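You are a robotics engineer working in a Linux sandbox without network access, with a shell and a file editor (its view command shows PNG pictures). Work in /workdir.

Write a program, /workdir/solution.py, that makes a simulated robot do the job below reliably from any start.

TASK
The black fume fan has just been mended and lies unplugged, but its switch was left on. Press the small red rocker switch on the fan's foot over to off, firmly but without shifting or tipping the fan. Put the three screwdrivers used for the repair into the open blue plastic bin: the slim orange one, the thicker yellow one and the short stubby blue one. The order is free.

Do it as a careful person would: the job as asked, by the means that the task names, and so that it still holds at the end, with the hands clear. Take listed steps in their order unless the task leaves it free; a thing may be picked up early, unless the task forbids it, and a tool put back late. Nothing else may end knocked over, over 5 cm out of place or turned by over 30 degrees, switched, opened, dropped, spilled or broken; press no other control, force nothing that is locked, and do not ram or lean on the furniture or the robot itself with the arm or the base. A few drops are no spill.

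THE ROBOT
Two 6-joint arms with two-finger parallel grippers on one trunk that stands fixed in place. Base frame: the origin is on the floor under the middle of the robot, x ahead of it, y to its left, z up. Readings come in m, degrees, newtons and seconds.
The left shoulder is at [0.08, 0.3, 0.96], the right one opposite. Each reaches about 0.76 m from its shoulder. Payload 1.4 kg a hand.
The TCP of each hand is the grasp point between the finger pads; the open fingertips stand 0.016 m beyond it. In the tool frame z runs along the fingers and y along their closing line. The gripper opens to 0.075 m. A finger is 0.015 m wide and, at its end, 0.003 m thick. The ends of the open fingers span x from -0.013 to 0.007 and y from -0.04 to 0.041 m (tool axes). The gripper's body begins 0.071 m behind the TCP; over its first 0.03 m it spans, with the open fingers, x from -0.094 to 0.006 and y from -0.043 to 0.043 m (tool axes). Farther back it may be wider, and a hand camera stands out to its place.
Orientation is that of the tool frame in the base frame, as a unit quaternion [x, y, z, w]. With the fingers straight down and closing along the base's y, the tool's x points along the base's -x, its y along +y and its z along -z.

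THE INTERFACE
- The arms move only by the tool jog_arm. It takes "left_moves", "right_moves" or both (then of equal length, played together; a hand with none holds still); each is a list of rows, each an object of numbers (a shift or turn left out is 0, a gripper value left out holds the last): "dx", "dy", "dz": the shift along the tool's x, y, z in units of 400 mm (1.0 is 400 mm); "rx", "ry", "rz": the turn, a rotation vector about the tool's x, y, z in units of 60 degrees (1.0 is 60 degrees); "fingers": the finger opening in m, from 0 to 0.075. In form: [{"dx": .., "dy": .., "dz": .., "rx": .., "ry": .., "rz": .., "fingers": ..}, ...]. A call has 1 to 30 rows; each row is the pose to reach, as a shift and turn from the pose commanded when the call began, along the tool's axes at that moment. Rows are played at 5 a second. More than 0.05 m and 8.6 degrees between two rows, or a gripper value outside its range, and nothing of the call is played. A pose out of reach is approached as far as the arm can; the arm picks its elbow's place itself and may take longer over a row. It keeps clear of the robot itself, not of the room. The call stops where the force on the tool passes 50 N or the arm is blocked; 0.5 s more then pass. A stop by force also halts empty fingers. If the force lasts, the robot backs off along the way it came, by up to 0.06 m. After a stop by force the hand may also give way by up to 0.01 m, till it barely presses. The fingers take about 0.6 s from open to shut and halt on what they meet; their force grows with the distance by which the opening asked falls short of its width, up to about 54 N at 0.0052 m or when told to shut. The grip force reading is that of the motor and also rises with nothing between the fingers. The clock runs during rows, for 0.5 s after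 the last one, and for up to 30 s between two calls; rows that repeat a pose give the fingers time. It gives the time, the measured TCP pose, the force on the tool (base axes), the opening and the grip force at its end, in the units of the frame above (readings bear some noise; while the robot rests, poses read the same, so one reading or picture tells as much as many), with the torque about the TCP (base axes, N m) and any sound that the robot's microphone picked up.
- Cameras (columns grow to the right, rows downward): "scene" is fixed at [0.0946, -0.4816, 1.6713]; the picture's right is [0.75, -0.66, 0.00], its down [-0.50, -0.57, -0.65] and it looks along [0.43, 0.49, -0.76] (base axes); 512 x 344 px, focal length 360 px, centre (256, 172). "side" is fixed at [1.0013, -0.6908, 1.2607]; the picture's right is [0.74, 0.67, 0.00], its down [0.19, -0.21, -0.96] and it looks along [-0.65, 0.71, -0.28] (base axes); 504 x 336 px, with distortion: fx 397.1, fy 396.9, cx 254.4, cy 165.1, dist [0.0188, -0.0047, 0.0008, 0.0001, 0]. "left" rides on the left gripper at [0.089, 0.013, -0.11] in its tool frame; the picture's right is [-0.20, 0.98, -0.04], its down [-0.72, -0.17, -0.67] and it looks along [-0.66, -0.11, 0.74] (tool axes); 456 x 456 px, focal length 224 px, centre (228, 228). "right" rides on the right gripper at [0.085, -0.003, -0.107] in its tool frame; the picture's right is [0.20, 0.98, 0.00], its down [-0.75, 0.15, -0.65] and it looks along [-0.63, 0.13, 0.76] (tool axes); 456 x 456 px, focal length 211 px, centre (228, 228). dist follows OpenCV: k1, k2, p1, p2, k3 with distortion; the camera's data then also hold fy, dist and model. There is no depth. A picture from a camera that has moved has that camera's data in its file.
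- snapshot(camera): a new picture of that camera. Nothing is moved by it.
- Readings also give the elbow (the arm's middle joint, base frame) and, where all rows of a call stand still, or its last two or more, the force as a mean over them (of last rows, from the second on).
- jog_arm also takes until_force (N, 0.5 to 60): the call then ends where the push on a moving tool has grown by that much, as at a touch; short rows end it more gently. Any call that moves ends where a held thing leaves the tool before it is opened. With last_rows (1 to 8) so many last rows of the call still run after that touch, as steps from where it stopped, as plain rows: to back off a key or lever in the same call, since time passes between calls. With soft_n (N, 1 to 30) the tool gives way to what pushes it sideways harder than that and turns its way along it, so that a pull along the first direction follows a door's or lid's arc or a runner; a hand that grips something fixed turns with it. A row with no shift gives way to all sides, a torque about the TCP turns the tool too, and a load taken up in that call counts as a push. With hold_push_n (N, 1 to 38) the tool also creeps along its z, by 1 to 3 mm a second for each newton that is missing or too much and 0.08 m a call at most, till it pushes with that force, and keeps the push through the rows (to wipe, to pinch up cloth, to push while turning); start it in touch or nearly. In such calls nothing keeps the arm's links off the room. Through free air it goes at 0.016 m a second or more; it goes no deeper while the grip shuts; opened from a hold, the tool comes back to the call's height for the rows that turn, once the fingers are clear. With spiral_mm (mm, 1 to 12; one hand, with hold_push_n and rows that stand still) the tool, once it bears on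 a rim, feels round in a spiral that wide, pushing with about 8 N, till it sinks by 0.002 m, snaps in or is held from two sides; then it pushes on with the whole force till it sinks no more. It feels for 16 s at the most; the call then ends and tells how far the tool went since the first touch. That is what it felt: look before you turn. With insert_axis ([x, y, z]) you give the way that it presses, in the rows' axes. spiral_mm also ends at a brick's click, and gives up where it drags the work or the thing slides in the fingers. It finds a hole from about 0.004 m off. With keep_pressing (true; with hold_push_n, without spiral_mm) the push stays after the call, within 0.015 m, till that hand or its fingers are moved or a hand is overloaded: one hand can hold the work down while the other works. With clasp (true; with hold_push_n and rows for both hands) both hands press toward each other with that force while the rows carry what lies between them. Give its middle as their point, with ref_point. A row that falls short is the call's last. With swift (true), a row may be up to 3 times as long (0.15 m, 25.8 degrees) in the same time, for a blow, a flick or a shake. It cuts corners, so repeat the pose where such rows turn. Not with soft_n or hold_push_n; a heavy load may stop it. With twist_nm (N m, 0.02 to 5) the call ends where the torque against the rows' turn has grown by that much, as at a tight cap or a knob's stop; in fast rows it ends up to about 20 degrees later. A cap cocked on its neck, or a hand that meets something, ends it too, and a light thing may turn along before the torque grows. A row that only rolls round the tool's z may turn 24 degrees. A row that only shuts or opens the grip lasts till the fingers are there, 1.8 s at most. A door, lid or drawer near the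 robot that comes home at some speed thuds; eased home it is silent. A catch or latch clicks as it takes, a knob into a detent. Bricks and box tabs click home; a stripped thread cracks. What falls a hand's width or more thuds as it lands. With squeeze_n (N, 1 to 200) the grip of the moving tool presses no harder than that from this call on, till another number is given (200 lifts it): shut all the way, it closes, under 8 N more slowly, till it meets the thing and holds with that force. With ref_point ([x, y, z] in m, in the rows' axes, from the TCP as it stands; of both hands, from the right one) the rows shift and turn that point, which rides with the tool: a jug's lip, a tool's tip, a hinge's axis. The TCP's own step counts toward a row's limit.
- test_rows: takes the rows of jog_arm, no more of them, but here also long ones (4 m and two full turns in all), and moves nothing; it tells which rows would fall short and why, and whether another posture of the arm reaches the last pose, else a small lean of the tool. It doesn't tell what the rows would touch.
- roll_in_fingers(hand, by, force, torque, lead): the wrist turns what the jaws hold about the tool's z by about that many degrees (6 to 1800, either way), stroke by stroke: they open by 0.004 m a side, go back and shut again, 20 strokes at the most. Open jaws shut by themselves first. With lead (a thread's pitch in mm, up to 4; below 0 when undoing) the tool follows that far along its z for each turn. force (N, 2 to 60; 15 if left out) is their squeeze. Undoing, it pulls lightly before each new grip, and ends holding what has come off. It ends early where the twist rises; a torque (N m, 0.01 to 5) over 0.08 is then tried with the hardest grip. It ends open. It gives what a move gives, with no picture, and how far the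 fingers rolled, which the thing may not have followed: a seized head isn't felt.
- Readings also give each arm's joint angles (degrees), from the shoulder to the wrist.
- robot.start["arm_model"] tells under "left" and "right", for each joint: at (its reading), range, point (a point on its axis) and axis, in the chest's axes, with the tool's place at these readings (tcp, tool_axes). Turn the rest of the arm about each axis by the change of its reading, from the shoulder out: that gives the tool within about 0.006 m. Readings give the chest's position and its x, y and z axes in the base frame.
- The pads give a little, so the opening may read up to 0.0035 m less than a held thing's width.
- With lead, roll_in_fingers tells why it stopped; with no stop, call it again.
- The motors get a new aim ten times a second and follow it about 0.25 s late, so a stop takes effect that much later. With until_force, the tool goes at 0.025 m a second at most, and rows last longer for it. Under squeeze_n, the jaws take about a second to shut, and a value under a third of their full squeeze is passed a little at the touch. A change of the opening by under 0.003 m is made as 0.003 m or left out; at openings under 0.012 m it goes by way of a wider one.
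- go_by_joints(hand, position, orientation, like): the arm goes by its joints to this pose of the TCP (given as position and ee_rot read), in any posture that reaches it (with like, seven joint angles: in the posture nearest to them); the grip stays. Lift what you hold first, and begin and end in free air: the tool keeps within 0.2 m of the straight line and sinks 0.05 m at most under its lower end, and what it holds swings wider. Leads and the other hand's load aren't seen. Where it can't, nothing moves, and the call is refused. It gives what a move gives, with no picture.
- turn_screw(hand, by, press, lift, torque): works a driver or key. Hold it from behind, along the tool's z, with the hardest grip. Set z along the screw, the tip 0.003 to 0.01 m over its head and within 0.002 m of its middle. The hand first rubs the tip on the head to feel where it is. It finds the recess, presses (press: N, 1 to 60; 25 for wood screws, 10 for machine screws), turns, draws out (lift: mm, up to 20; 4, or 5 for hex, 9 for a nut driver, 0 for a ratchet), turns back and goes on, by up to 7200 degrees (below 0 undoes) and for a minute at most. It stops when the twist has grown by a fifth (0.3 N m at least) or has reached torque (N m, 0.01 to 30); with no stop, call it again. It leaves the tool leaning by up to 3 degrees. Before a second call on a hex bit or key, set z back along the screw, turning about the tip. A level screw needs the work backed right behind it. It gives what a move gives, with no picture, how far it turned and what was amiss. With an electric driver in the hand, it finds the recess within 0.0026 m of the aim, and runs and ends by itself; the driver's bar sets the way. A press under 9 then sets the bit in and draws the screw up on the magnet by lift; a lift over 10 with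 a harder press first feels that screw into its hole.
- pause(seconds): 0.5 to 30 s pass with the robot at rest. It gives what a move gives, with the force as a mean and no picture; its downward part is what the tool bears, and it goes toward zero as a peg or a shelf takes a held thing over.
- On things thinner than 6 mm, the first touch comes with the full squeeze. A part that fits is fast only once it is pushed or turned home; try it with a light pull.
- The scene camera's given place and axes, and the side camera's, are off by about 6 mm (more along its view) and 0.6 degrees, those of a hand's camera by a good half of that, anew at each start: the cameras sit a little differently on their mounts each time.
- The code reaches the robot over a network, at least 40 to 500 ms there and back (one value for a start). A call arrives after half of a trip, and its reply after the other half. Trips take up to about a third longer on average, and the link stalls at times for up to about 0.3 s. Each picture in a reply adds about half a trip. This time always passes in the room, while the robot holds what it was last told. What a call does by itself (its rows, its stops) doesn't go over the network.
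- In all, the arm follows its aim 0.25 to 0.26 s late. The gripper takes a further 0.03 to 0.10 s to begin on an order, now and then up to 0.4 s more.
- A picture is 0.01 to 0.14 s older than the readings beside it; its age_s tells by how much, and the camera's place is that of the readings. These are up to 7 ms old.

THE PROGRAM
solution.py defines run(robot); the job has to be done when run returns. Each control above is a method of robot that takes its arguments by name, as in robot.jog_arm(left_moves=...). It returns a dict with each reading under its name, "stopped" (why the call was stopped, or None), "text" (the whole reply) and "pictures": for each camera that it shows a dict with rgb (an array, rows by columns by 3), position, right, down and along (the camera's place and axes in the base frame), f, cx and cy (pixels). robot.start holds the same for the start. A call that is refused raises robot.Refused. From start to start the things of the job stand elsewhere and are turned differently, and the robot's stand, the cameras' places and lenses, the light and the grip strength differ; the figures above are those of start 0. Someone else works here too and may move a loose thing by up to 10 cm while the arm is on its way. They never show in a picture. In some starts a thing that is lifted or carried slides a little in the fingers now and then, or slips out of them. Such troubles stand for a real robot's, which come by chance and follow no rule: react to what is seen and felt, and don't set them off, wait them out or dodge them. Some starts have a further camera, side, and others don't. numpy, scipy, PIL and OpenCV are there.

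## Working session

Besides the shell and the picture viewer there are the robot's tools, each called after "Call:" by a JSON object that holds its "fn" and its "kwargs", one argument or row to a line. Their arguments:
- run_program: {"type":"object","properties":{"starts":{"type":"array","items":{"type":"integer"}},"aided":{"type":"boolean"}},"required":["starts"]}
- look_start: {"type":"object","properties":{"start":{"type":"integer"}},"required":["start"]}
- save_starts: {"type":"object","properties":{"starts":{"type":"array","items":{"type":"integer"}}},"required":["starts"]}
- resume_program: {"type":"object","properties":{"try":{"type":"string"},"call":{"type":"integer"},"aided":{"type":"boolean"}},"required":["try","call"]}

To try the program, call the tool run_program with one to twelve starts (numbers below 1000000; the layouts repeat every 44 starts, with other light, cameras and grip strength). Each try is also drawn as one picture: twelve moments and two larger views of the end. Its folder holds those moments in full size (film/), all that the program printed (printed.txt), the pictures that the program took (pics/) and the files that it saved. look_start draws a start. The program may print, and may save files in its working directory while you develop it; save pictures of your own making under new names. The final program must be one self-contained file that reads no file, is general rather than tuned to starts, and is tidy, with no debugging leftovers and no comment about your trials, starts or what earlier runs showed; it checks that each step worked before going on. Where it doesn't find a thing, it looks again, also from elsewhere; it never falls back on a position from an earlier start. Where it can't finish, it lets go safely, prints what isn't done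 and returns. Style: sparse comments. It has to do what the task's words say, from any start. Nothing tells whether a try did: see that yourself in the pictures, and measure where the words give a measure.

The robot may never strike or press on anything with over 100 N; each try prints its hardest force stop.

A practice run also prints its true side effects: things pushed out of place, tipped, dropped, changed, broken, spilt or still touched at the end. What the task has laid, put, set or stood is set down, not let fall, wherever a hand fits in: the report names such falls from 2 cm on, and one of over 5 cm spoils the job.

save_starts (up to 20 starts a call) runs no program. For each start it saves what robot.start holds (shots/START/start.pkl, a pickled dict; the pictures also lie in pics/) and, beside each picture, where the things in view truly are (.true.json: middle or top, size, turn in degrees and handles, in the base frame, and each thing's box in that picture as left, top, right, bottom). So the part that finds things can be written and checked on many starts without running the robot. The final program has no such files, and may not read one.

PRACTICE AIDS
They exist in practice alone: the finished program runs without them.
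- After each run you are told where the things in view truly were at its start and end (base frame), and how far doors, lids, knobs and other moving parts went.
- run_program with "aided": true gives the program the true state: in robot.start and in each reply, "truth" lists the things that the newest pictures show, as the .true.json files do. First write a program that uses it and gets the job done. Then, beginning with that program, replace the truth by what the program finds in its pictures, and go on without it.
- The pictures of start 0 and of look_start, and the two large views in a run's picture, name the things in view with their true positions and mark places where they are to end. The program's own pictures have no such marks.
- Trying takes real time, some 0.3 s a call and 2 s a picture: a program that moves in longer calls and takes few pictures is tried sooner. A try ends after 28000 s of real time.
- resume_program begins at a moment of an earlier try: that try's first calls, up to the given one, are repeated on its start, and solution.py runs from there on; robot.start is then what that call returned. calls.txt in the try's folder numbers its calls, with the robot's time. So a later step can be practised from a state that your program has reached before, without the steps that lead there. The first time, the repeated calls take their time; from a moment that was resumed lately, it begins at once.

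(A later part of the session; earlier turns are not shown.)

```bash
cd /workdir && cat src/h_job.py
```

```text
# ---------------------------------------------------------------- the job

PARK = 0.27, 0.36, 1.09, 0, 24
AHEAD = 0.40, 0.28, 1.12, -10, 29
MIDDLE = 0.36, 0.08, 1.12, -10, 29
FORWARD = 0.45, 0.0, 1.11, -20, 37, -14
ACROSS = 0.46, 0.16, 1.11, -100, 10, 33
SAG = 0.003
TOO_COSTLY = 70


class Job:
    def __init__(self, api):
        self.robot = Robot(api)
        self.bench = None
        self.fan_off = False
        self.decoys = []
        self.colour_before = {}

    # -- getting about

    def travel(self, arm, goal, fingers=None):
        """Move one arm through free air, with the other one parked."""
        for other in self.robot.arms:
            if other is not arm:
                self.park(other)
        self.robot.move({arm: plan_way(self.bench, arm, goal, max(arm.opening, fingers or 0))}, fingers)

    def hover(self, arm, p, R, fingers=None):
        self.travel(arm, arm.real.solve_leaning(p, R)[0], fingers)
        self.robot.settle(arm, 0.005)

    def park(self, arm):
        goal = arm.posture(*PARK)
        if norm(arm.goal - goal) > 0.05:
            self.robot.move({arm: plan_way(self.bench, arm, goal, arm.opening) if self.bench else goal})

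    def withdraw(self, arm):
        """Lift a hand that is low over the bench or in the bin."""
        bench, (p, R) = self.bench, arm.real.pose(arm.goal)
        if bench.bin_inside(p) > 0 and p[2] < bench.height + BIN_HOVER:
            self.robot.slide(arm, vector(*p[:2], bench.height + BIN_HOVER + 0.02), R)
        elif p[2] < bench.height + HOVER:
            self.robot.slide(arm, p + (bench.height + HOVER + 0.02 - p[2]) * unit(UP - R[:, 2]), R)

    # -- looking

    def look(self, camera):
        view = self.robot.look(camera)
        view.classify(self.bench.height)
        return view

    def look_from(self, arm, posture):
        self.travel(arm, posture, None if arm.held else 0)
        return self.look(arm.name)

    def survey(self):
        """Look at the bench from many places, calibrate arms and cameras by that, and find everything."""
        robot, views = self.robot, []
        left, right = robot.arms
        stops = ({left: PARK, right: PARK}, {left: MIDDLE, right: AHEAD}, {left: FORWARD}, {left: ACROSS},
                 {left: AHEAD, right: MIDDLE}, {right: FORWARD}, {right: ACROSS})
        for stop in stops:
            robot.move({arm: arm.posture(*pose) for arm, pose in stop.items()}, fingers=0)
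            cameras = [arm.name for arm in stop] + ([] if views else list(robot.fixed))
            views += [robot.look(camera) for camera in cameras]
        for arm in robot.arms:
            centre_camera(arm, [view for view in views if view.arm is arm])
        height = bench_height(calibrate(robot.arms, views))
        for view in views:
            view.classify(height)
        self.bench = Bench(height, find_bin(views, height), *find_fan(views, height), felt=height + SAG)
        map_bench(views, self.bench)
        self.note_drivers(views)

    def note_drivers(self, views):
        """Find the screwdrivers that are not in the bin yet; gives the kinds that are not seen."""
        def doubt(driver):
            return 0.12 * sum(d.kind is driver.kind and norm(d.handle - driver.handle) < 0.025 for d in self.decoys)

        bench, missing = self.bench, set()
        bench.lying.clear()
        for kind in KINDS:
            if kind not in bench.stowed:
                found = [(score - doubt(driver), driver) for score, driver in driver_candidates(views, bench, kind)]
                score, driver = max(found, key=itemgetter(0), default=(0, None))
                dev('seen', kind.name, round(score, 2), driver and ((driver.handle[:2] * 1e3).round(), dg(bearing(driver.axis))))  #DEV
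                if score > 0.5:
                    bench.note(driver)
                else:
                    missing.add(kind)
        return missing

    def note_fixtures(self, views):
        """Follow the bin and the fan if they have been moved."""
        bench = self.bench
        with suppress(Failed):
            box = find_bin(views, bench.height)
            if norm(box.foot - bench.bin.foot) > 0.02:
                dev('BIN MOVED', (box.foot - bench.bin.foot) * 1e3)  #DEV
                bench.bin = Box(box.foot, bench.bin.yaw + wrap(2 * (box.yaw - bench.bin.yaw)) / 2, bench.bin.size)
        with suppress(Failed):
            fan, switch = find_fan(views, bench.height)
            if norm(switch - bench.switch) > 0.015:
                dev('FAN MOVED', (switch - bench.switch) * 1e3)  #DEV
                bench.fan, bench.switch = fan, switch

    def look_round(self):
        """After a surprise, look from one place after another till everything is found again."""
        bench, (left, right) = self.bench, self.robot.arms
        views = []
        for arm in (right, left):
            views += [self.look_from(arm, arm.posture(*pose)) for pose in (ACROSS, FORWARD, MIDDLE, AHEAD)]
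            views += [self.look(camera) for camera in self.robot.fixed]
            if arm is right:
                views.append(self.look(left.name))
                self.note_fixtures(views)
            missing = self.note_drivers(views)
            if not missing:
                return
        for kind in self.look_into_bin() & missing:
            bench.stowed[kind] = Driver(kind, vector(-kind.length / 2, 0, 0.025), level(0), kind.length)

    def look_into_bin(self):
        """Place the bin and its knobs from close by; gives the kinds of screwdriver that are seen in it."""
        bench, arm = self.bench, self.robot.right
        for _ in range(3):
            views = [self.look_from(arm, plan_look(bench, arm, side)) for side in (1, -1)]
            before = bench.bin
            for shift in (0.025, 0.11, 0.025):
                bench.bin, filled = refit_bin(views, bench.bin, shift)
                if filled > 0.93 and norm(bench.bin.foot - before.foot) < 0.02:
                    break
            dev('bin', (bench.bin.foot - before.foot)[:2] * 1e3, dg(bench.bin.yaw - before.yaw), round(filled, 2))  #DEV
            if filled < 0.75:
                bench.bin = before
                raise Failed("the bin is not where it was")
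            if norm(bench.bin.foot - before.foot) < 0.03:
                break
        if bench.knobs is None:
            bench.knobs = find_knobs(views, bench)
            dev('knobs', len(bench.knobs))  #DEV
        areas = {kind: colour_in_bin(views, bench.bin, kind) for kind in KINDS}
        self.colour_before = areas | self.colour_before | {kind: areas[kind] for kind in bench.lying}
        dev('  areas', [round(1e6 * (areas[kind] - self.colour_before[kind])) for kind in KINDS])  #DEV
        return {kind for kind in KINDS if areas[kind] > self.colour_before[kind] + 0.00025}

    # -- the switch

    def switch_off(self):
        robot, bench = self.robot, self.bench
        R, cost, arm = min(((*plan_press(bench, arm), arm) for arm in robot.arms), key=itemgetter(1))
        dev('press', arm.name, round(cost, 1), dg(np.arccos(-R[2, 2])))  #DEV
        if cost > TOO_COSTLY:
            raise Failed("the switch is out of reach")
        standoff = 0.05 * UP - 0.04 * level(bench.fan.yaw) + 0.005 * level(bearing(R[:, 0]))
        rocker = vector(*bench.switch[:2], bench.height + 0.031)
        self.hover(arm, *pressing_pose(rocker + standoff, R), 0)
        rocker, size = self.read_rocker(arm, rocker)
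        if not self.fan_off:
            rocker = self.press_rocker(arm, R, rocker, size)
            robot.slide(arm, *pressing_pose(rocker + standoff, R))
            self.read_rocker(arm, rocker, size)
        if not self.fan_off:
            raise Failed("the rocker did not go over")

    def read_rocker(self, arm, guess, size=None):
        """See by its tilt, and by whether a click was heard, if the rocker is off; gives its place and size."""
        rocker, tilt, size = fit_rocker(self.look(arm.name), self.bench.fan, guess, size)
        dev('  rocker', dg(tilt), size * 1e3, self.robot.clicks, tru())  #DEV
        self.fan_off = tilt < rad(4 if self.robot.clicks else -5)
        return rocker, size

    def press_rocker(self, arm, R, rocker, size):
        """Set the fingertip on the rocker's far end and press harder till it clicks; gives the rocker's place."""
        robot, bench, inward = self.robot, self.bench, level(self.bench.fan.yaw)
        robot.slide(arm, *pressing_pose(rocker + 0.02 * UP - 0.002 * inward, R))
        rocker = fit_rocker(self.look(arm.name), bench.fan, rocker, size)[0]
        clicks, end = robot.clicks, (size[0] / 2 + 0.0015) * inward
        for _ in range(4):
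            self.touch_down(arm, *pressing_pose(rocker + end, R), 0.0012)
            tip = arm.fingertip(arm.joints)
            old = rocker + end  #DEV
            rocker = fit_rocker(self.look(arm.name), bench.fan, tip - end, size)[0]
            miss = (tip - rocker - end) @ turn(2, bench.fan.yaw)
            dev('  tip', (tip - old) * 1e3, 'miss', miss * 1e3, 'h', round((tip[2] - bench.height) * 1e3, 1), tru())  #DEV
            if robot.clicks > clicks or (abs(miss[0]) < 0.002 and abs(miss[1]) < 0.005):
                break
            robot.slide(arm, *pressing_pose(tip + 0.012 * UP, R))
        else:
            raise Failed("the fingertip does not land on the rocker")
        arm.goal = arm.joints
        with suppress(Failed):  # the jolt of a stiff rocker going over may stop the arm
            for force in (3, 4.5, 6, 8, 11, 14, 17, 20, 24, 28, 33, 38, 43):
                if robot.clicks == clicks:
                    robot.push(arm, force * (0.4 * inward - UP))
                    dev('  push', force, (arm.fingertip(arm.joints) - tip) * 1e3, arm.force, tru())  #DEV
        robot.slide(arm, *pressing_pose(tip + 0.02 * UP - 0.003 * inward, R))
        return rocker

    def touch_down(self, arm, p, R, within):
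        """Lower the hand till it bears lightly; gives the height at which it does, above the one expected."""
        self.robot.slide(arm, p + 0.012 * UP, R)
        self.robot.settle(arm, within)
        for depth in (0.002, 0.007, 0.012, 0.017):
            self.robot.slide(arm, p - depth * UP, R, step=0.006)
            dev('    touch', depth, arm.lag * 1e3, arm.force)  #DEV
            if arm.lag[2] > 0.0045:
                break
        return arm.lag[2] - depth

    # -- the screwdrivers

    def aim(self, grasp, kind, close):
        """Place a screwdriver by the hand's own picture and suit the grasp to it."""
        bench, known = self.bench, self.bench.note(self.bench.lying[kind])
        views = [self.look(grasp.arm.name).without(bench.solids())]
        leeway = (0.015, rad(8), 0.01) if close else (0.03, rad(25))
        seen = fit_driver(views, known, *leeway, trusted=close)
        score = likeness(views, seen)
        dev('  aim', round(score, 2), (seen.handle - known.handle) * 1e3, dg(wrap(bearing(seen.axis) - bearing(known.axis))), round(seen.length * 1e3))  #DEV
        if score < (0.35 if close else 0.5):
            self.decoys.append(known)
            raise Failed(f"the {kind.name} screwdriver is not where it was")
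        grasp, cost = adjust_grasp(bench, grasp, bench.note(seen))
        if cost > TOO_COSTLY:
            raise Failed(f"the {kind.name} screwdriver is out of reach")
        return grasp

    def straddle(self, grasp, kind, opening):
        """Set the open fingers down on the bench on both sides of a handle."""
        robot, bench, arm = self.robot, self.bench, grasp.arm
        for _ in range(3):
            p, R = grasp.pose(bench, bench.lying[kind])
            stilt = (opening / 2 - kind.radius) * abs(R[2, 1])  # a leaning hand stands higher while it is open
            robot.slide(arm, p + 0.02 * UP, R, opening)
            felt = bench.felt + self.touch_down(arm, p + stilt * UP, R, 0.002)
            dev('  rise', round((felt - bench.felt) * 1e3, 1), round((felt - bench.height) * 1e3, 1))  #DEV
            if felt > bench.height + 0.016:
                raise Failed("something is in the way of the fingers")
            bench.felt = felt
            stood, grasp = grasp, self.aim(grasp, kind, close=True)
            miss = arm.real.pose(arm.joints)[0] - stood.pose(bench, bench.lying[kind])[0]
            dev('  miss', miss @ turn(2, bearing(bench.lying[kind].axis)) * 1e3)  #DEV
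            if norm(miss[:2]) < 0.006:
                break
        robot.slide(arm, vector(*p[:2], arm.real.pose(arm.joints)[0][2] - stilt - 0.005), R)

    def pick(self, planned, kind):
        robot, bench, arm = self.robot, self.bench, planned.arm
        self.hover(arm, *planned.hover(bench, bench.lying[kind]), jaw_width(kind))
        grasp = self.aim(planned, kind, close=False)
        robot.slide(arm, *grasp.hover(bench, bench.lying[kind], 0.045))
        p, R = grasp.pose(bench, bench.lying[kind])
        if robot.lower(arm, p + 0.025 * UP, R) > 0.011:
            raise Failed("something is in the way of the hand")
        grasp = self.aim(grasp, kind, close=True)
        opening = min(2 * kind.radius + 0.016 + 0.02 * abs(np.sin(grasp.twist)), jaw_width(kind))
        self.straddle(grasp, kind, opening)
        robot.grip(arm, 0, LIGHT_SQUEEZE)
        dev('  grip', round(arm.opening * 1e3, 1), 'of', round(kind.width(grasp.share) * 1e3, 1), arm.lag * 1e3)  #DEV
        if not 0.65 * kind.width(grasp.share) < arm.opening < kind.width(grasp.share) + 0.008:
            robot.grip(arm, opening)
            raise Failed(f"the {kind.name} screwdriver is not between the fingers")
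        robot.grip(arm, 0)
        driver = bench.lying.pop(kind)
        arm.held = driver.relative(*arm.real.pose(arm.joints)).between_fingers()
        robot.slide(arm, *grasp.hover(bench, driver))

    def lay(self, arm, p, R, opening, shortfall):
        """Lower the screwdriver, let go if it is down within the shortfall, and rise; gives where it lies."""
        robot, above = self.robot, arm.real.pose(arm.goal)[0]
        missing = robot.lower(arm, p, R)
        dev('  down', round(missing * 1e3), arm.lag * 1e3, round(arm.opening * 1e3, 1))  #DEV
        self.look(arm.name)  #DEV
        laid = None
        if missing < shortfall:
            laid, arm.held = arm.held.carried(*arm.real.pose(arm.joints)), None
            robot.grip(arm, opening)
        robot.slide(arm, above, R)
        self.look(arm.name)  #DEV
        return laid

    def lay_on_bench(self, arm, next_grasp):
        bench, kind = self.bench, arm.held.kind
        for shortfall in (0.015, 0.025, 0.045):
            p, R = plan_spot(bench, arm, arm.held, next_grasp).pose(bench, arm.held)
            self.hover(arm, p + 0.055 * UP, R)
            laid = self.lay(arm, p - 0.003 * UP, R, jaw_width(kind), shortfall)
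            if laid:
                bench.note(laid)
                return
            bench.clutter = np.vstack([bench.clutter, p])
        raise Failed(f"there is no room to set the {kind.name} screwdriver down")

    def lay_in_bin(self, arm, seed):
        """Gives where the screwdriver lies in the bin, or None if it does not go in as it is held."""
        bench, held = self.bench, arm.held
        blocked = 0
        for attempt in range(4):
            berth, cost = plan_berth(bench, arm, held, seed)
            dev(f'  berth {cost:.1f} {berth.along:.1f} {berth.across:.1f} {dg(berth.yaw, berth.dip, berth.roll)} {berth.drop*1e3:.0f}')  #DEV
            if cost > TOO_COSTLY:
                break
            p, R = berth.pose(bench, held)
            self.hover(arm, p + BIN_HOVER * UP, R)
            view = self.look(arm.name)
            dev('  bin', round(refit_bin([view], bench.bin, 0.005)[1], 2), 'hold', round(arm.opening * 1e3, 1), round(handle_match([view], held.carried(view.tcp, view.tool), 0), 2))  #DEV
            if attempt or (sits_as_gripped(view, held) and refit_bin([view], bench.bin, 0.005)[1] > 0.92):
                laid = self.lay(arm, p, R, release_width(held.kind), 0.016 + 0.006 * blocked)
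                if laid:
                    return laid
                blocked += 1
                bench.wall = min(bench.wall + 0.003, 0.009)
            self.look_into_bin()
            if not (sits_as_gripped(view, held) or sits_as_gripped(self.look(arm.name), held)):
                dev('  SLID')  #DEV
                break
        return None

    def easiest_grasp(self, kind):
        return min((plan_grasp(self.bench, arm, self.bench.lying[kind]) for arm in self.robot.arms), key=itemgetter(1))

    def stow(self, kind):
        """Lay a screwdriver into the bin, by way of another place on the bench if it has to be taken anew."""
        bench, right = self.bench, self.robot.right
        if bench.knobs is None:
            self.look_into_bin()
        for relays in range(4):
            if kind not in bench.lying:
                raise Failed(f"the {kind.name} screwdriver is not in sight")
            bench.felt = bench.height + SAG
            driver = bench.note(bench.lying[kind])
            direct, cost, seed = plan_stowing(bench, right, driver)
            ideal, least, _ = plan_stowing(bench, right, driver, in_place=False)
            easy, effort = self.easiest_grasp(kind)
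            dev(kind.name, f'direct {cost:.1f} {direct.share:.2f} {dg(direct.pivot, direct.roll, direct.twist)} ideal {least:.1f} {dg(ideal.pivot, ideal.twist)} easy {easy.arm.name} {effort:.1f} {easy.share:.2f} {dg(easy.pivot, easy.roll, easy.twist)}')  #DEV
            if cost < min(least + effort + 3 + 5 * relays, TOO_COSTLY):
                self.pick(direct, kind)
                laid = self.lay_in_bin(right, seed)
                if laid:
                    return self.check_stowed(laid)
                self.lay_on_bench(right, ideal)
            elif effort < TOO_COSTLY:
                self.pick(easy, kind)
                self.lay_on_bench(easy.arm, ideal)
            else:
                raise Failed(f"the {kind.name} screwdriver is out of reach")
        raise Failed(f"the {kind.name} screwdriver does not go into the bin")

    def check_stowed(self, laid):
        """A screwdriver that was let go in the bin counts as stowed if it shows there, or nowhere else."""
        bench, kind = self.bench, laid.kind
        place = laid.relative(*bench.bin.frame)
        if kind not in self.look_into_bin():
            self.look_round()
            if kind in bench.lying:
                raise Failed(f"the {kind.name} screwdriver did not stay in the bin")
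        bench.stowed[kind] = place

    # -- the whole

    def free_hands(self):
        """Lift the hands clear, and set down what they still hold."""
        for arm in self.robot.arms:
            with suppress(Failed):
                self.withdraw(arm)
            if arm.held:
                self.lay_on_bench(arm, Grasp(arm, 0.25, 0, 0, 0))

    def undone(self):
        stowed = self.bench.stowed if self.bench else {}
        steps = {} if self.fan_off else {"switch the fan off": self.switch_off}
        return steps | {f"put the {kind.name} screwdriver into the bin": partial(self.stow, kind)
                        for kind in KINDS if kind not in stowed}

    def work(self):
        """Try the steps, turning to another when one keeps failing; gives the troubles met with each."""
        troubles = {name: [] for name in self.undone()}
        while steps := {name: step for name, step in self.undone().items() if len(troubles[name]) < 6}:
            name = min(steps, key=lambda name: len(troubles[name]) // 2)
            try:
                if self.bench is None:
                    self.survey()
                self.free_hands()
                steps[name]()
            except TROUBLES as trouble:
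                dev('FAILED', trouble, '' if isinstance(trouble, Failed) else _tb.format_exc())  #DEV
                troubles[name].append(trouble)
                if self.bench:
                    with suppress(*TROUBLES):
                        self.free_hands()
                        self.look_round()
        return troubles


def run(robot):
    job = Job(robot)
    troubles = job.work()
    for arm in job.robot.arms:
        with suppress(Failed):
            job.park(arm)
    for name in job.undone():
        print(f"Not done: {name} ({troubles[name][-1]}).")
```

```bash
cd /workdir && cat src/g_robot.py; sed -n 225,250p src/f_plan.py; sed -n 25,45p runs/028_start81/calls.txt | cut -c1-400; grep -n "^\[3[0-9]\]" runs/028_start81/*.txt | cut -c1-250
```

```text
# ---------------------------------------------------------------- the robot

PLAY = rad([0.2, 0.5, 0.45, 0.45, 0.35, 0.3])  # by which friction leaves each joint short of its aim
STIFFNESS = np.array([80, 80, 80, 10, 10, 10])  # N m a radian
FULL_SQUEEZE, LIGHT_SQUEEZE = 200, 7


class Arm:
    """Goal is the posture wanted; aim is the one commanded, which leads it by the joints' play."""

    def __init__(self, name, start):
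        self.name, self.side = name, 1 if name == "left" else -1
        self.ideal = self.real = Kinematics(start["arm_model"][name], np.array(start["chest position"]))
        self.held = None
        self.read(start)
        self.aim = self.goal = self.joints
        view, (p, R) = View(start["pictures"][name]), self.ideal.pose(self.joints)
        self.eye, self.lens = (view.eye - p) @ R, R.T @ view.axes

    def read(self, reply):
        p, R = np.array(reply[f"{self.name}_position"]), Rot.from_quat(reply[f"{self.name}_ee_rot"]).as_matrix()
        self.joints = self.ideal.solve(p, R)[0]
        self.opening = reply[f"{self.name}_grip_width"]
        self.force = np.array(reply.get(f"{self.name}_mean force", reply[f"{self.name}_ft_force"]))  #DEV

    def camera_pose(self, joints):
        p, R = self.real.pose(joints)
        return p + R @ self.eye, R @ self.lens

    def fingertip(self, joints):
        p, R = self.real.pose(joints)
        return p + R @ FINGERTIP

    def posture(self, x, y, z, heading, pitch, lean=0):
        """Joint angles for a pose that is given for the left arm and mirrored for the right."""
        frame = tool_frame(*rad([self.side * heading, pitch, self.side * lean]))
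        return self.ideal.solve(np.array([x, self.side * y, z]), frame)[0]

    def line(self, p, R):
        """Joint waypoints along a straight line to a pose."""
        p0, R0 = self.real.pose(self.goal)
        shares = np.linspace(0, 1, 9)[1:, None]
        frames = R0 @ Rot.from_rotvec(shares * Rot.from_matrix(R0.T @ R).as_rotvec()).as_matrix()
        q, slack = self.real.solve_leaning(p0 + shares * (p - p0), frames)
        if slack.min() < -0.006:
            raise Failed("the arm does not reach that far")
        return q

    @property
    def lag(self):
        """How far the fingertip is from its goal."""
        return self.fingertip(self.joints) - self.fingertip(self.goal)


class Robot:
    def __init__(self, api):
        self.api = api
        self.right = Arm("right", api.start)
        self.arms = Arm("left", api.start), self.right
        self.fixed = {name: View(picture) for name, picture in api.start["pictures"].items()
                      if name not in ("left", "right")}
        self.clicks = 0

    def look(self, camera):
        view = View(self.api.snapshot(camera=camera)["pictures"][camera])
        if camera in self.fixed:
            view.eye, view.axes = self.fixed[camera].eye, self.fixed[camera].axes
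            self.fixed[camera] = view
        for arm in sorted(self.arms, key=lambda arm: arm.name != camera):
            if arm.name == camera:
                view.ride(arm, arm.joints, arm.opening)
            else:
                view.hide(body_spheres(arm, arm.joints))
                view.hide(finger_spheres(*arm.real.pose(arm.joints), arm.opening))
        return view

    def send(self, aims, fingers=None, **options):
        """One jog_arm call that takes the arms through these postures; gives why it was cut short, if it was."""
        for arm, q in aims.items():
            (p0, R0), (p, R) = arm.ideal.pose(arm.aim), arm.ideal.pose(np.array(q))
            steps = np.c_[(p - p0) @ R0 / 0.4, Rot.from_matrix(R0.T @ R).as_rotvec(degrees=True) / 60]
            if fingers is not None:
                steps = np.c_[steps, np.broadcast_to(fingers, len(q))]
            options[f"{arm.name}_moves"] = [dict(zip(("dx", "dy", "dz", "rx", "ry", "rz", "fingers"), row))
                                            for row in steps.tolist()]
        try:
            reply = self.api.jog_arm(**options)
        except self.api.Refused as refusal:
            raise Failed(f"a move was refused ({refusal})") from None
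        self.clicks += "click" in str(reply.get("heard"))
        trouble = reply["stopped"] or next((key for key in reply if "out of reach" in key), None)
        for arm in self.arms:
            arm.read(reply)
            if arm in aims:
                arm.aim, arm.goal = (arm.joints, arm.joints) if trouble else (aims[arm][-1], arm.goal)
        for arm in self.arms:
            if arm.held and (arm.opening < 0.0015 or "left the tool" in str(reply["stopped"])):
                lost, arm.held = arm.held, None
                raise Failed(f"the {lost.kind.name} screwdriver slipped out of the fingers")
        if reply["stopped"]:
            raise Failed(reply["stopped"].split(";")[0])
        return trouble

    def move(self, ways, fingers=None, step=0.03):
        """Take each arm through its joint waypoints, by about this step a row, and let it come to rest."""
        paths, goals = {}, {arm: np.atleast_2d(way)[-1] for arm, way in ways.items()}
        for arm, way in ways.items():
            if np.abs(arm.aim - arm.goal).max() > rad(1.6):
                self.push(arm, np.zeros(3))
            corners = np.vstack([arm.goal, way])
            q = np.concatenate(np.linspace(corners[:-1], corners[1:], 25, axis=1))
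            p, R = arm.ideal.pose(q)
            turns = Rot.from_matrix(R[:-1].transpose(0, 2, 1) @ R[1:]).magnitude()
            rows = np.r_[0, np.cumsum(np.maximum(norm(np.diff(p, axis=0)) / step, turns / rad(5.5)) + 1e-9)]
            paths[arm] = interp1d(rows / rows[-1], q, axis=0), rows[-1]
        count = 2 + int(max(length for _, length in paths.values()))
        aims = {}
        for arm, (path, _) in paths.items():
            q = path(np.linspace(0, 1, count))
            before = np.vstack([[arm.joints] * 3, q])[:count]
            aims[arm] = q + PLAY * np.clip((q - before) / rad(0.2), -1, 1)
        for part in np.array_split(np.minimum(np.arange(count + 2), count - 1), (count + 31) // 30):
            trouble = self.send({arm: q[part] for arm, q in aims.items()}, fingers)
            if trouble and max(norm(arm.fingertip(arm.joints) - arm.fingertip(goals[arm])) for arm in ways) > 0.015:
                raise Failed(trouble)
        for arm in ways:
            arm.goal = goals[arm]

    def slide(self, arm, p, R, fingers=None, step=0.015):
        self.move({arm: arm.line(p, R)}, fingers, step)

    def settle(self, arm, within=0.0025):
        """In free air, nudge the joints till the arm stands at its goal."""
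        for _ in range(3):
            if within < norm(arm.lag) < 0.02:
                way = np.clip((arm.goal - arm.joints) / rad(0.2), -1, 1)
                self.send({arm: [arm.goal + way * np.clip(way * (arm.aim - arm.joints), 0.8 * PLAY, 3 * PLAY)] * 2})

    def lower(self, arm, p, R):
        """Go down to a pose step by step, no farther than a touch; gives the distance by which it falls short."""
        start = arm.real.pose(arm.goal)[0]
        for stop in np.linspace(start, p, 2 + int(norm(p - start) / 0.02))[1:]:
            self.slide(arm, stop, R, step=0.008)
            missing = arm.real.pose(arm.joints)[0] - p
            dev('    lower', round(missing[2] * 1e3), arm.lag * 1e3)  #DEV
            if arm.lag[2] > 0.011:
                self.slide(arm, p + (missing[2] - 0.002) * UP, R)
                break
        return missing[2]

    def push(self, arm, force):
        """Bear on what the fingertip touches with this force, by the give of the joints."""
        levers = (arm.fingertip(arm.goal + 1e-4 * np.eye(6)) - arm.fingertip(arm.goal)) / 1e-4
        aim = arm.goal + levers @ force / STIFFNESS
        rows = 3 + int(np.abs(aim - arm.aim).sum() / rad(6))
        self.send({arm: [*np.linspace(arm.aim, aim, rows + 1)[1:], aim]})

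    def grip(self, arm, opening, squeeze=FULL_SQUEEZE):
        self.send({arm: [arm.aim] * 4}, opening, squeeze_n=squeeze)
    x, least = min(plans, key=itemgetter(1))
    return Grasp(arm, *x[:4]), least, x[4:]


def pressing_pose(point, R):
    return point - R @ FINGERTIP, R


def plan_press(bench, arm):
    """The turn of the hand for the switch: leant away from the grille, with the camera looking along it."""
    def frame(heading, pitch, lean):
        return tool_frame(bench.fan.yaw + heading, pitch, -np.sign(heading) * lean)

    def cost(heading, pitch, lean):
        far_end = bench.switch + 0.008 * level(bench.fan.yaw)
        q, slack = arm.real.solve(*pressing_pose(far_end, frame(heading, pitch, lean)))
        body = body_spheres(arm, q)
        room = np.minimum(bench.room(body), sphere_gap(body, bench.others(None, bench.switch)))
        return (reach_cost(slack - 0.008) + room_cost(room) + (heading > 0) + (pitch / rad(15)) ** 2
                + (np.cos(heading) / rad(8)) ** 2 + ((lean - rad(35)) / rad(8)) ** 2)

    x, least = search(cost, rad([(-110, 110), (-15, 25), (30, 55)]))
    return frame(*x), least


def plan_look(bench, arm, side):
25 57.8 s jog_arm
26 58.9 s jog_arm
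27 60.9 s jog_arm
28 62.5 s jog_arm
29 62.7 s snapshot
30 64.4 s jog_arm
31 66.0 s jog_arm
32 67.5 s jog_arm
33 69.0 s jog_arm
34 70.6 s jog_arm
35 72.3 s jog_arm
36 74.5 s jog_arm
37 74.7 s snapshot
38 79.6 s jog_arm
39 85.0 s jog_arm
40 85.3 s snapshot
41 90.8 s jog_arm
42 95.9 s jog_arm
43 96.1 s snapshot
44 106.8 s jog_arm
45 112.1 s jog_arm
runs/028_start81/dev.txt:9:[30]   push 3 [-0.2  0.2 -0.5] [-3.2  0.1  1.2] (11.7, [0.617, 0.183, 0.89])
runs/028_start81/dev.txt:10:[31]   push 4.5 [-0.   0.4 -1.1] [ 0.2 -1.4  3.8] (11.0, [0.617, 0.183, 0.89])
runs/028_start81/dev.txt:11:[32]   push 6 [-0.2  0.3 -1.7] [-2.4 -0.4  6.1] (11.3, [0.617, 0.183, 0.89])
runs/028_start81/dev.txt:12:[33]   push 8 [-0.2  0.2 -2.6] [-2.4 -0.5  7.3] (10.9, [0.617, 0.183, 0.89])
runs/028_start81/dev.txt:13:[34]     !! stopped stopped in row 4 (left hand): the force on the tool passed its limit at 50 N (the readings are from after the stop); the commanded pose is now the measured one
runs/028_start81/dev.txt:14:[34]     !! heard click
runs/028_start81/dev.txt:15:[37]   rocker (-13,) [16.2  8.9  2.9] 1 (-12.0, [0.619, 0.184, 0.89])
```

```bash
cd /workdir && ls runs/028_start81; ls runs/028_start81/pics | head -20; grep -l "passed its limit" runs/02[2-8]_*/dev.txt; grep -h "passed its limit" runs/02[2-8]_*/dev.txt | cut -c1-140; cat runs/028_start81/*.json 2>/dev/null | head -30
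```

```text
calls.txt
dev.txt
film
film.png
looks.pkl
pics
printed.txt
solution.py
000_left.json
000_left.png
000_right.json
000_right.png
000_scene.json
000_scene.png
000_side.json
000_side.png
002_left.json
002_left.png
003_right.json
003_right.png
004_scene.json
004_scene.png
005_side.json
005_side.png
007_left.json
007_left.png
008_right.json
008_right.png
runs/028_start81/dev.txt
[34]     !! stopped stopped in row 4 (left hand): the force on the tool passed its limit at 50 N (the readings are from after the stop); the
```

```bash
cd /workdir && for d in runs/02[2-8]_*; do if [ -f $d/dev.txt ]; then echo "$d $(grep -E ' tip ' $d/dev.txt | tail -1 | sed -E 's/.*miss/miss/' | cut -c1-50 | tr -s ' ') | $(grep -E ' push ' $d/dev.txt | tail -1 | tr -s ' '| cut -c1-110)"; fi; done
```

```text
runs/022_start10 miss [ 0. -1.2 0. ] h 29.2 (10.8, [0.625, 0.202, | [35] push 8 [ 1.1 -0.6 -4.1] [ 0. -0.1 5.6] (-12.0, [0.625, 0.202, 0.909])
runs/022_start11 miss [0.3 2.2 0. ] h 26.1 (-12.0, [0.607, 0.191, 0 | 
runs/022_start12 miss [ 2. -1.4 0. ] h 31.0 (-12.0, [0.643, 0.27, | 
runs/022_start13 miss [ 1.3 -2.1 0. ] h 38.2 (11.2, [0.648, 0.096, | [41] push 6 [ 0.3 -0.7 -4.5] [-4.7 3.1 3.5] (-12.0, [0.648, 0.096, 0.908])
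runs/022_start55 miss [1.3 0.7 0. ] h 29.6 (-12.0, [0.607, 0.191, 0 | 
runs/022_start6 miss [ 1.9 -1.6 0. ] h 32.4 (1.7, [0.621, 0.11, 0 | [40] push 3 [-1.1 0.7 -1.9] [-2.3 0.9 0.6] (-12.0, [0.621, 0.11, 0.833])
runs/022_start7 miss [ 1.3 -2. 0. ] h 32.4 (11.6, [0.557, 0.179, | [39] push 23 [ 4.8 -1.8 -7.4] [-2.9 0.6 15.6] (-12.0, [0.558, 0.179, 0.828])
runs/022_start8 miss [-2.5 3.5 0. ] h 23.9 (-12.0, [0.585, 0.215 | 
runs/023_start15 miss [ 0.7 -1.5 0. ] h 31.3 (9.3, [0.636, 0.217,  | [34] push 6 [ 0.8 -0.5 -3.6] [-1.7 -0.8 5. ] (-12.0, [0.636, 0.217, 0.893])
runs/023_start17 miss [ 0.2 -0.1 0. ] h 32.7 (-12.0, [0.517, 0.168 | 
runs/023_start18 miss [ 0.3 -2. 0. ] h 31.5 (11.7, [0.562, 0.202, | [37] push 28 [ 1.5 -1.2 -10.6] [-4.2 0.4 19.4] (-12.0, [0.562, 0.202, 0.825])
runs/023_start19 miss [ 0.4 -0.6 0. ] h 34.8 (10.2, [0.606, 0.15,  | [37] push 4.5 [-0.3 -0.6 -2.8] [-0.4 0.4 3.3] (-12.0, [0.606, 0.15, 0.845])
runs/023_start20 miss [ 1.5 -1.2 0. ] h 29.6 (10.8, [0.618, 0.217, | [37] push 14 [ 3.1 -2.3 -6.7] [-4.1 0.4 9.8] (-12.0, [0.618, 0.217, 0.938])
runs/023_start22 miss [-0.4 -1.1 0. ] h 31.2 (11.4, [0.547, 0.172, | [39] push 23 [ 2. -2.2 -8.6] [-3.6 1.2 14.9] (-12.0, [0.547, 0.172, 0.813])
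runs/023_start23 miss [-0.8 1.3 0. ] h 25.3 (-12.0, [0.62, 0.167, | 
runs/023_start24 miss [ 1.7 -1.6 0. ] h 30.4 (11.9, [0.565, 0.127, | [37] push 14 [-0.2 -5.2 -6.4] [-0.4 0.8 8.5] (-12.0, [0.565, 0.127, 0.849])
runs/023_start25 miss [-1.1 -0.7 0. ] h 34.4 (11.5, [0.593, 0.131, | [43] push 11 [ 2.1 -1.1 -4.9] [-2. 0. 8.1] (-12.0, [0.593, 0.131, 0.914])
runs/023_start26 miss [1.9 0.1 0. ] h 28.7 (5.1, [0.63, 0.11, 0.822 | [46] push 4.5 [-0.1 0.3 -2.6] [-3.1 2.1 2. ] (-12.0, [0.63, 0.11, 0.822])
runs/023_start29 miss [0.3 0.3 0. ] h 29.8 (-12.0, [0.492, 0.345, 0 | 
runs/024_start28 miss [0.1 1.8 0. ] h 29.4 (10.6, [0.555, 0.241, 0. | [33] push 4.5 [ 2. 1.5 -3.4] [-5.3 1.8 2.4] (-12.0, [0.555, 0.241, 0.932])
runs/024_start30 miss [ 1.5 -2.5 0. ] h 36.7 (10.9, [0.535, 0.182, | [41] push 14 [ 1.3 -2.6 -5.8] [-1.3 1.6 8.7] (-12.0, [0.535, 0.182, 0.828])
runs/024_start31 miss [1.3 3.1 0. ] h 24.4 (-12.0, [0.494, 0.228, 0 | 
runs/024_start44 miss [ 0.1 -1.1 0. ] h 31.9 (10.9, [0.563, 0.287, | [42] push 14 [ 2. -3.3 -6.3] [-2.4 -0.3 9.3] (-12.0, [0.563, 0.287, 0.913])
runs/024_start45 miss [2. 0.3 0. ] h 27.4 (-12.0, [0.543, 0.335, 0 | 
runs/024_start46 miss [-0.3 0.1 0. ] h 30.3 (11.3, [0.631, 0.185, | [42] push 8 [ 0.5 -0.2 -3.9] [-4.9 1.1 6.3] (-12.0, [0.631, 0.185, 0.801])
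runs/024_start47 miss [-0.2 2.1 0. ] h 24.9 (-12.0, [0.606, 0.204 | 
runs/024_start48 miss [-2. -0.8 0. ] h 32.9 (10.9, [0.593, 0.195, | [41] push 11 [ 1.1 -1.1 -4.1] [-1.4 1.2 7. ] (-12.0, [0.593, 0.195, 0.848])
runs/024_start49 miss [-0.7 -0.6 0. ] h 30.4 (10.9, [0.648, 0.163, | [32] push 3 [ 1.4 -0.2 -2.4] [ 1.2 -1. 2. ] (-12.0, [0.648, 0.163, 0.919])
runs/024_start53 miss [-0.3 0.7 0. ] h 25.9 (8.9, [0.58, 0.203, 0 | [36] push 8 [ 0.7 -1.4 -3.1] [-0.9 1.1 6. ] (-12.0, [0.58, 0.203, 0.835])
runs/025_start100 miss [ 0.7 -2.6 0. ] h 32.1 (11.2, [0.643, 0.27,  | [37] push 14 [ 3.7 -0.6 -8. ] [-2.1 -0.5 10.9] (-12.0, [0.643, 0.27, 0.964])
runs/025_start108 miss [ 0.4 -0.3 0. ] h 31.2 (5.0, [0.618, 0.217,  | [30] push 3 [ 0.1 -0.5 -1.7] [-2.4 1.3 1.8] (-12.0, [0.618, 0.217, 0.938])
runs/025_start54 miss [0.5 0.8 0. ] h 33.5 (11.8, [0.625, 0.202, 0. | [48] push 8 [ 2.2 0.6 -4.8] [ 0.3 -0.1 5.1] (-12.0, [0.625, 0.202, 0.909])
runs/025_start58 miss [-0.4 1.9 0. ] h 25.6 (9.5, [0.636, 0.208,  | [34] push 6 [ 0.9 -0.2 -2.4] [ 0.6 -0.2 3.6] (-12.0, [0.636, 0.208, 0.846])
runs/025_start60 miss [ 1.9 -1.9 0. ] h 32.3 (-12.0, [0.639, 0.216 | 
runs/025_start65 miss [0.4 0.8 0. ] h 29.4 (11.7, [0.654, 0.26, 0.8 | [51] push 11 [ 3.5 -1. -5.3] [-3.9 0.2 8.4] (-12.0, [0.654, 0.26, 0.813])
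runs/025_start71 miss [-0.7 0.2 0. ] h 29.6 (7.4, [0.594, 0.164,  | [32] push 4.5 [ 0.7 -0.1 -2.2] [-1.1 0.6 2.6] (-12.0, [0.594, 0.164, 0.928])
runs/025_start89 miss [ 1.4 -1. 0. ] h 31.2 (9.3, [0.543, 0.335,  | [36] push 11 [ 1.9 -0.6 -5.5] [-0.7 0.7 6.9] (-12.0, [0.543, 0.335, 0.933])
runs/025_start91 miss [ 0.4 -0.3 0. ] h 30.5 (10.8, [0.606, 0.204, | [32] push 8 [-0.2 -1.5 -3.3] [0.7 0.6 6. ] (-12.0, [0.606, 0.204, 0.87])
runs/025_start99 miss [ 1.2 -0.8 0. ] h 31.7 (11.2, [0.607, 0.191, | [35] push 14 [ 3.5 0.1 -6. ] [-0.5 -0.8 8.8] (-12.0, [0.607, 0.191, 0.831])
runs/027_start32 miss [0.5 1.1 0. ] h 32.7 (11.4, [0.594, 0.179, 0. | [46] push 18 [ 4. -1.9 -7.6] [ 0. -0.5 12.8] (-12.0, [0.594, 0.179, 0.865])
runs/028_start50 miss [ 1.8 -3.4 0. ] h 34.7 (10.0, [0.621, 0.11,  | [31] push 6 [ 0.8 -1.3 -3.8] [-1.7 1.2 3. ] (-12.0, [0.621, 0.11, 0.833])
runs/028_start57 miss [ 1.4 -2.3 0. ] h 29.6 (11.9, [0.648, 0.096, | [37] push 14 [ 3.7 -1.6 -8.7] [ 0.2 -1.5 13. ] (-12.0, [0.648, 0.096, 0.908])
runs/028_start62 miss [1.2 2.4 0. ] h 24.7 (-12.0, [0.562, 0.202, 0 | 
runs/028_start63 miss [ 1.5 -0. 0. ] h 35.0 (11.7, [0.606, 0.15,  | [44] push 17 [ 3.3 -0.2 -9.3] [-3.3 0.7 11.8] (-12.0, [0.606, 0.15, 0.845])
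runs/028_start70 miss [1.9 0.5 0. ] h 26.9 (-12.0, [0.63, 0.11, 0.8 | 
runs/028_start73 miss [ 0.5 -2.7 0. ] h 36.6 (11.0, [0.492, 0.345, | [38] push 14 [ 2.5 -0.5 -6.1] [ 0. -0.7 8. ] (-12.0, [0.492, 0.345, 0.93])
runs/028_start76 miss [-0.7 0.1 0. ] h 34.2 (11.9, [0.594, 0.179, | [51] push 24 [ 4. -1.6 -9.3] [-4.1 -0.2 17. ] (-12.0, [0.594, 0.179, 0.865])
runs/028_start79 miss [1.1 2.8 0. ] h 31.3 (-12.0, [0.563, 0.174, 0 | 
runs/028_start80 miss [ 1.1 -1.5 0. ] h 24.3 (11.5, [0.613, 0.211, | [42] push 6 [ 0.7 1.7 -3.5] [-2.4 2.5 4.4] (-12.0, [0.613, 0.211, 0.853])
runs/028_start81 miss [ 0.7 -0.9 0. ] h 31.4 (11.4, [0.617, 0.183, | [33] push 8 [-0.2 0.2 -2.6] [-2.4 -0.5 7.3] (10.9, [0.617, 0.183, 0.89])
```

```bash
cd /workdir && cat build.py; cat dev_tail.py | head -80
```

```text
import glob,sys
s=''.join(open(f).read() for f in sorted(glob.glob('/workdir/src/*.py')))
if 'final' in sys.argv: s=''.join(l for l in s.splitlines(True) if '#DEV' not in l)
else: s+=open('/workdir/dev_tail.py').read()
compile(s,'solution.py','exec'); open('/workdir/solution.py','w').write(s); print(len(s.splitlines()),'lines')


import pickle as _pk, sys as _sys, traceback as _tb
np.set_printoptions(precision=1, suppress=True, linewidth=200)
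_TXT, _LOOKS, _S = [], [], {}
dg = lambda *a: tuple(int(round(float(np.degrees(x)))) for x in a)
def dev(*a): _TXT.append(f"[{_S.get('n',0)}] " + ' '.join(map(str, a)))
def _plain(o):
    if isinstance(o, (Bench, Box, Driver, Arm, Kinematics)): return ('@', type(o).__name__, _plain(vars(o)))
    if isinstance(o, View): return ('@', 'View', _plain({k: v for k, v in vars(o).items() if k not in ('log', 'tint', 'colours')}))
    if isinstance(o, Kind): return '@' + o.name
    if isinstance(o, dict): return {_plain(k): _plain(v) for k, v in o.items()}
    if isinstance(o, list): return [_plain(v) for v in o]
    return o
class _Api:
    def __init__(s, r): s.r = r; s.start = r.start; s.Refused = r.Refused
    def __getattr__(s, k):
        def f(**kw):
            _S['n'] = _S.get('n', 0) + 1
            o = _S['last'] = getattr(s.r, k)(**kw)
            for x in o:
                if (x in ('stopped', 'heard') and o[x]) or 'reach' in x: dev('    !!', x, o[x])
            return o
        return f
_look = Robot.look
def _look2(self, camera):
    v = _look(self, camera); v.name = camera
    tag = '/'.join(f.name for f in _tb.extract_stack()[:-1] if f.name in vars(Job) and f.name != 'look')
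    job = _S.get('job')
    _LOOKS.append(dict(tag=tag, n=_S['n'], view=v if 'survey' in tag else _plain(v), bench=_plain(job.bench), truth=_S['last'].get('truth')))
    return v
Robot.look = _look2
_survey = Job.survey
def _survey2(self):
    try: _survey(self)
    finally:
        for l in _LOOKS: l['view'] = _plain(l['view'])
Job.survey = _survey2
_init = Job.__init__
def _init2(self, api): _S['job'] = self; _init(self, api)
Job.__init__ = _init2
def tru():
    T = {t['name']: t for t in _S['last'].get('truth') or []}
    return T.get('fume fan switch', {}).get('now'), T.get('fume fan', {}).get('centre')
ONLY_SWITCH = False
if ONLY_SWITCH:
    Job.undone = lambda self: {} if self.fan_off or _S.get('n', 0) > 40 else {'sw': self.switch_off}
    Job.note_drivers = lambda self, views: []
_run = run
def run(robot):
    try: _run(_Api(robot))
    except Exception: dev(_tb.format_exc()); print(_tb.format_exc()[-600:])
    finally:
        import resource; dev('rss', resource.getrusage(resource.RUSAGE_SELF).ru_maxrss // 1024)
        open('dev.txt', 'w').write('\n'.join(_TXT) + '\n')
        _pk.dump(_plain(_LOOKS), open('looks.pkl', 'wb'))
```

```bash
cd /workdir && grep -n "0.4 \* inward" src/h_job.py && sed -i 's/force \* (0.4 \* inward - UP)/force * (0.22 * inward - UP)/' src/h_job.py && sed -i 's/^ONLY_SWITCH = False/ONLY_SWITCH = True/' dev_tail.py && python build.py
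```

```text
198:                    robot.push(arm, force * (0.4 * inward - UP))
1799 lines
```

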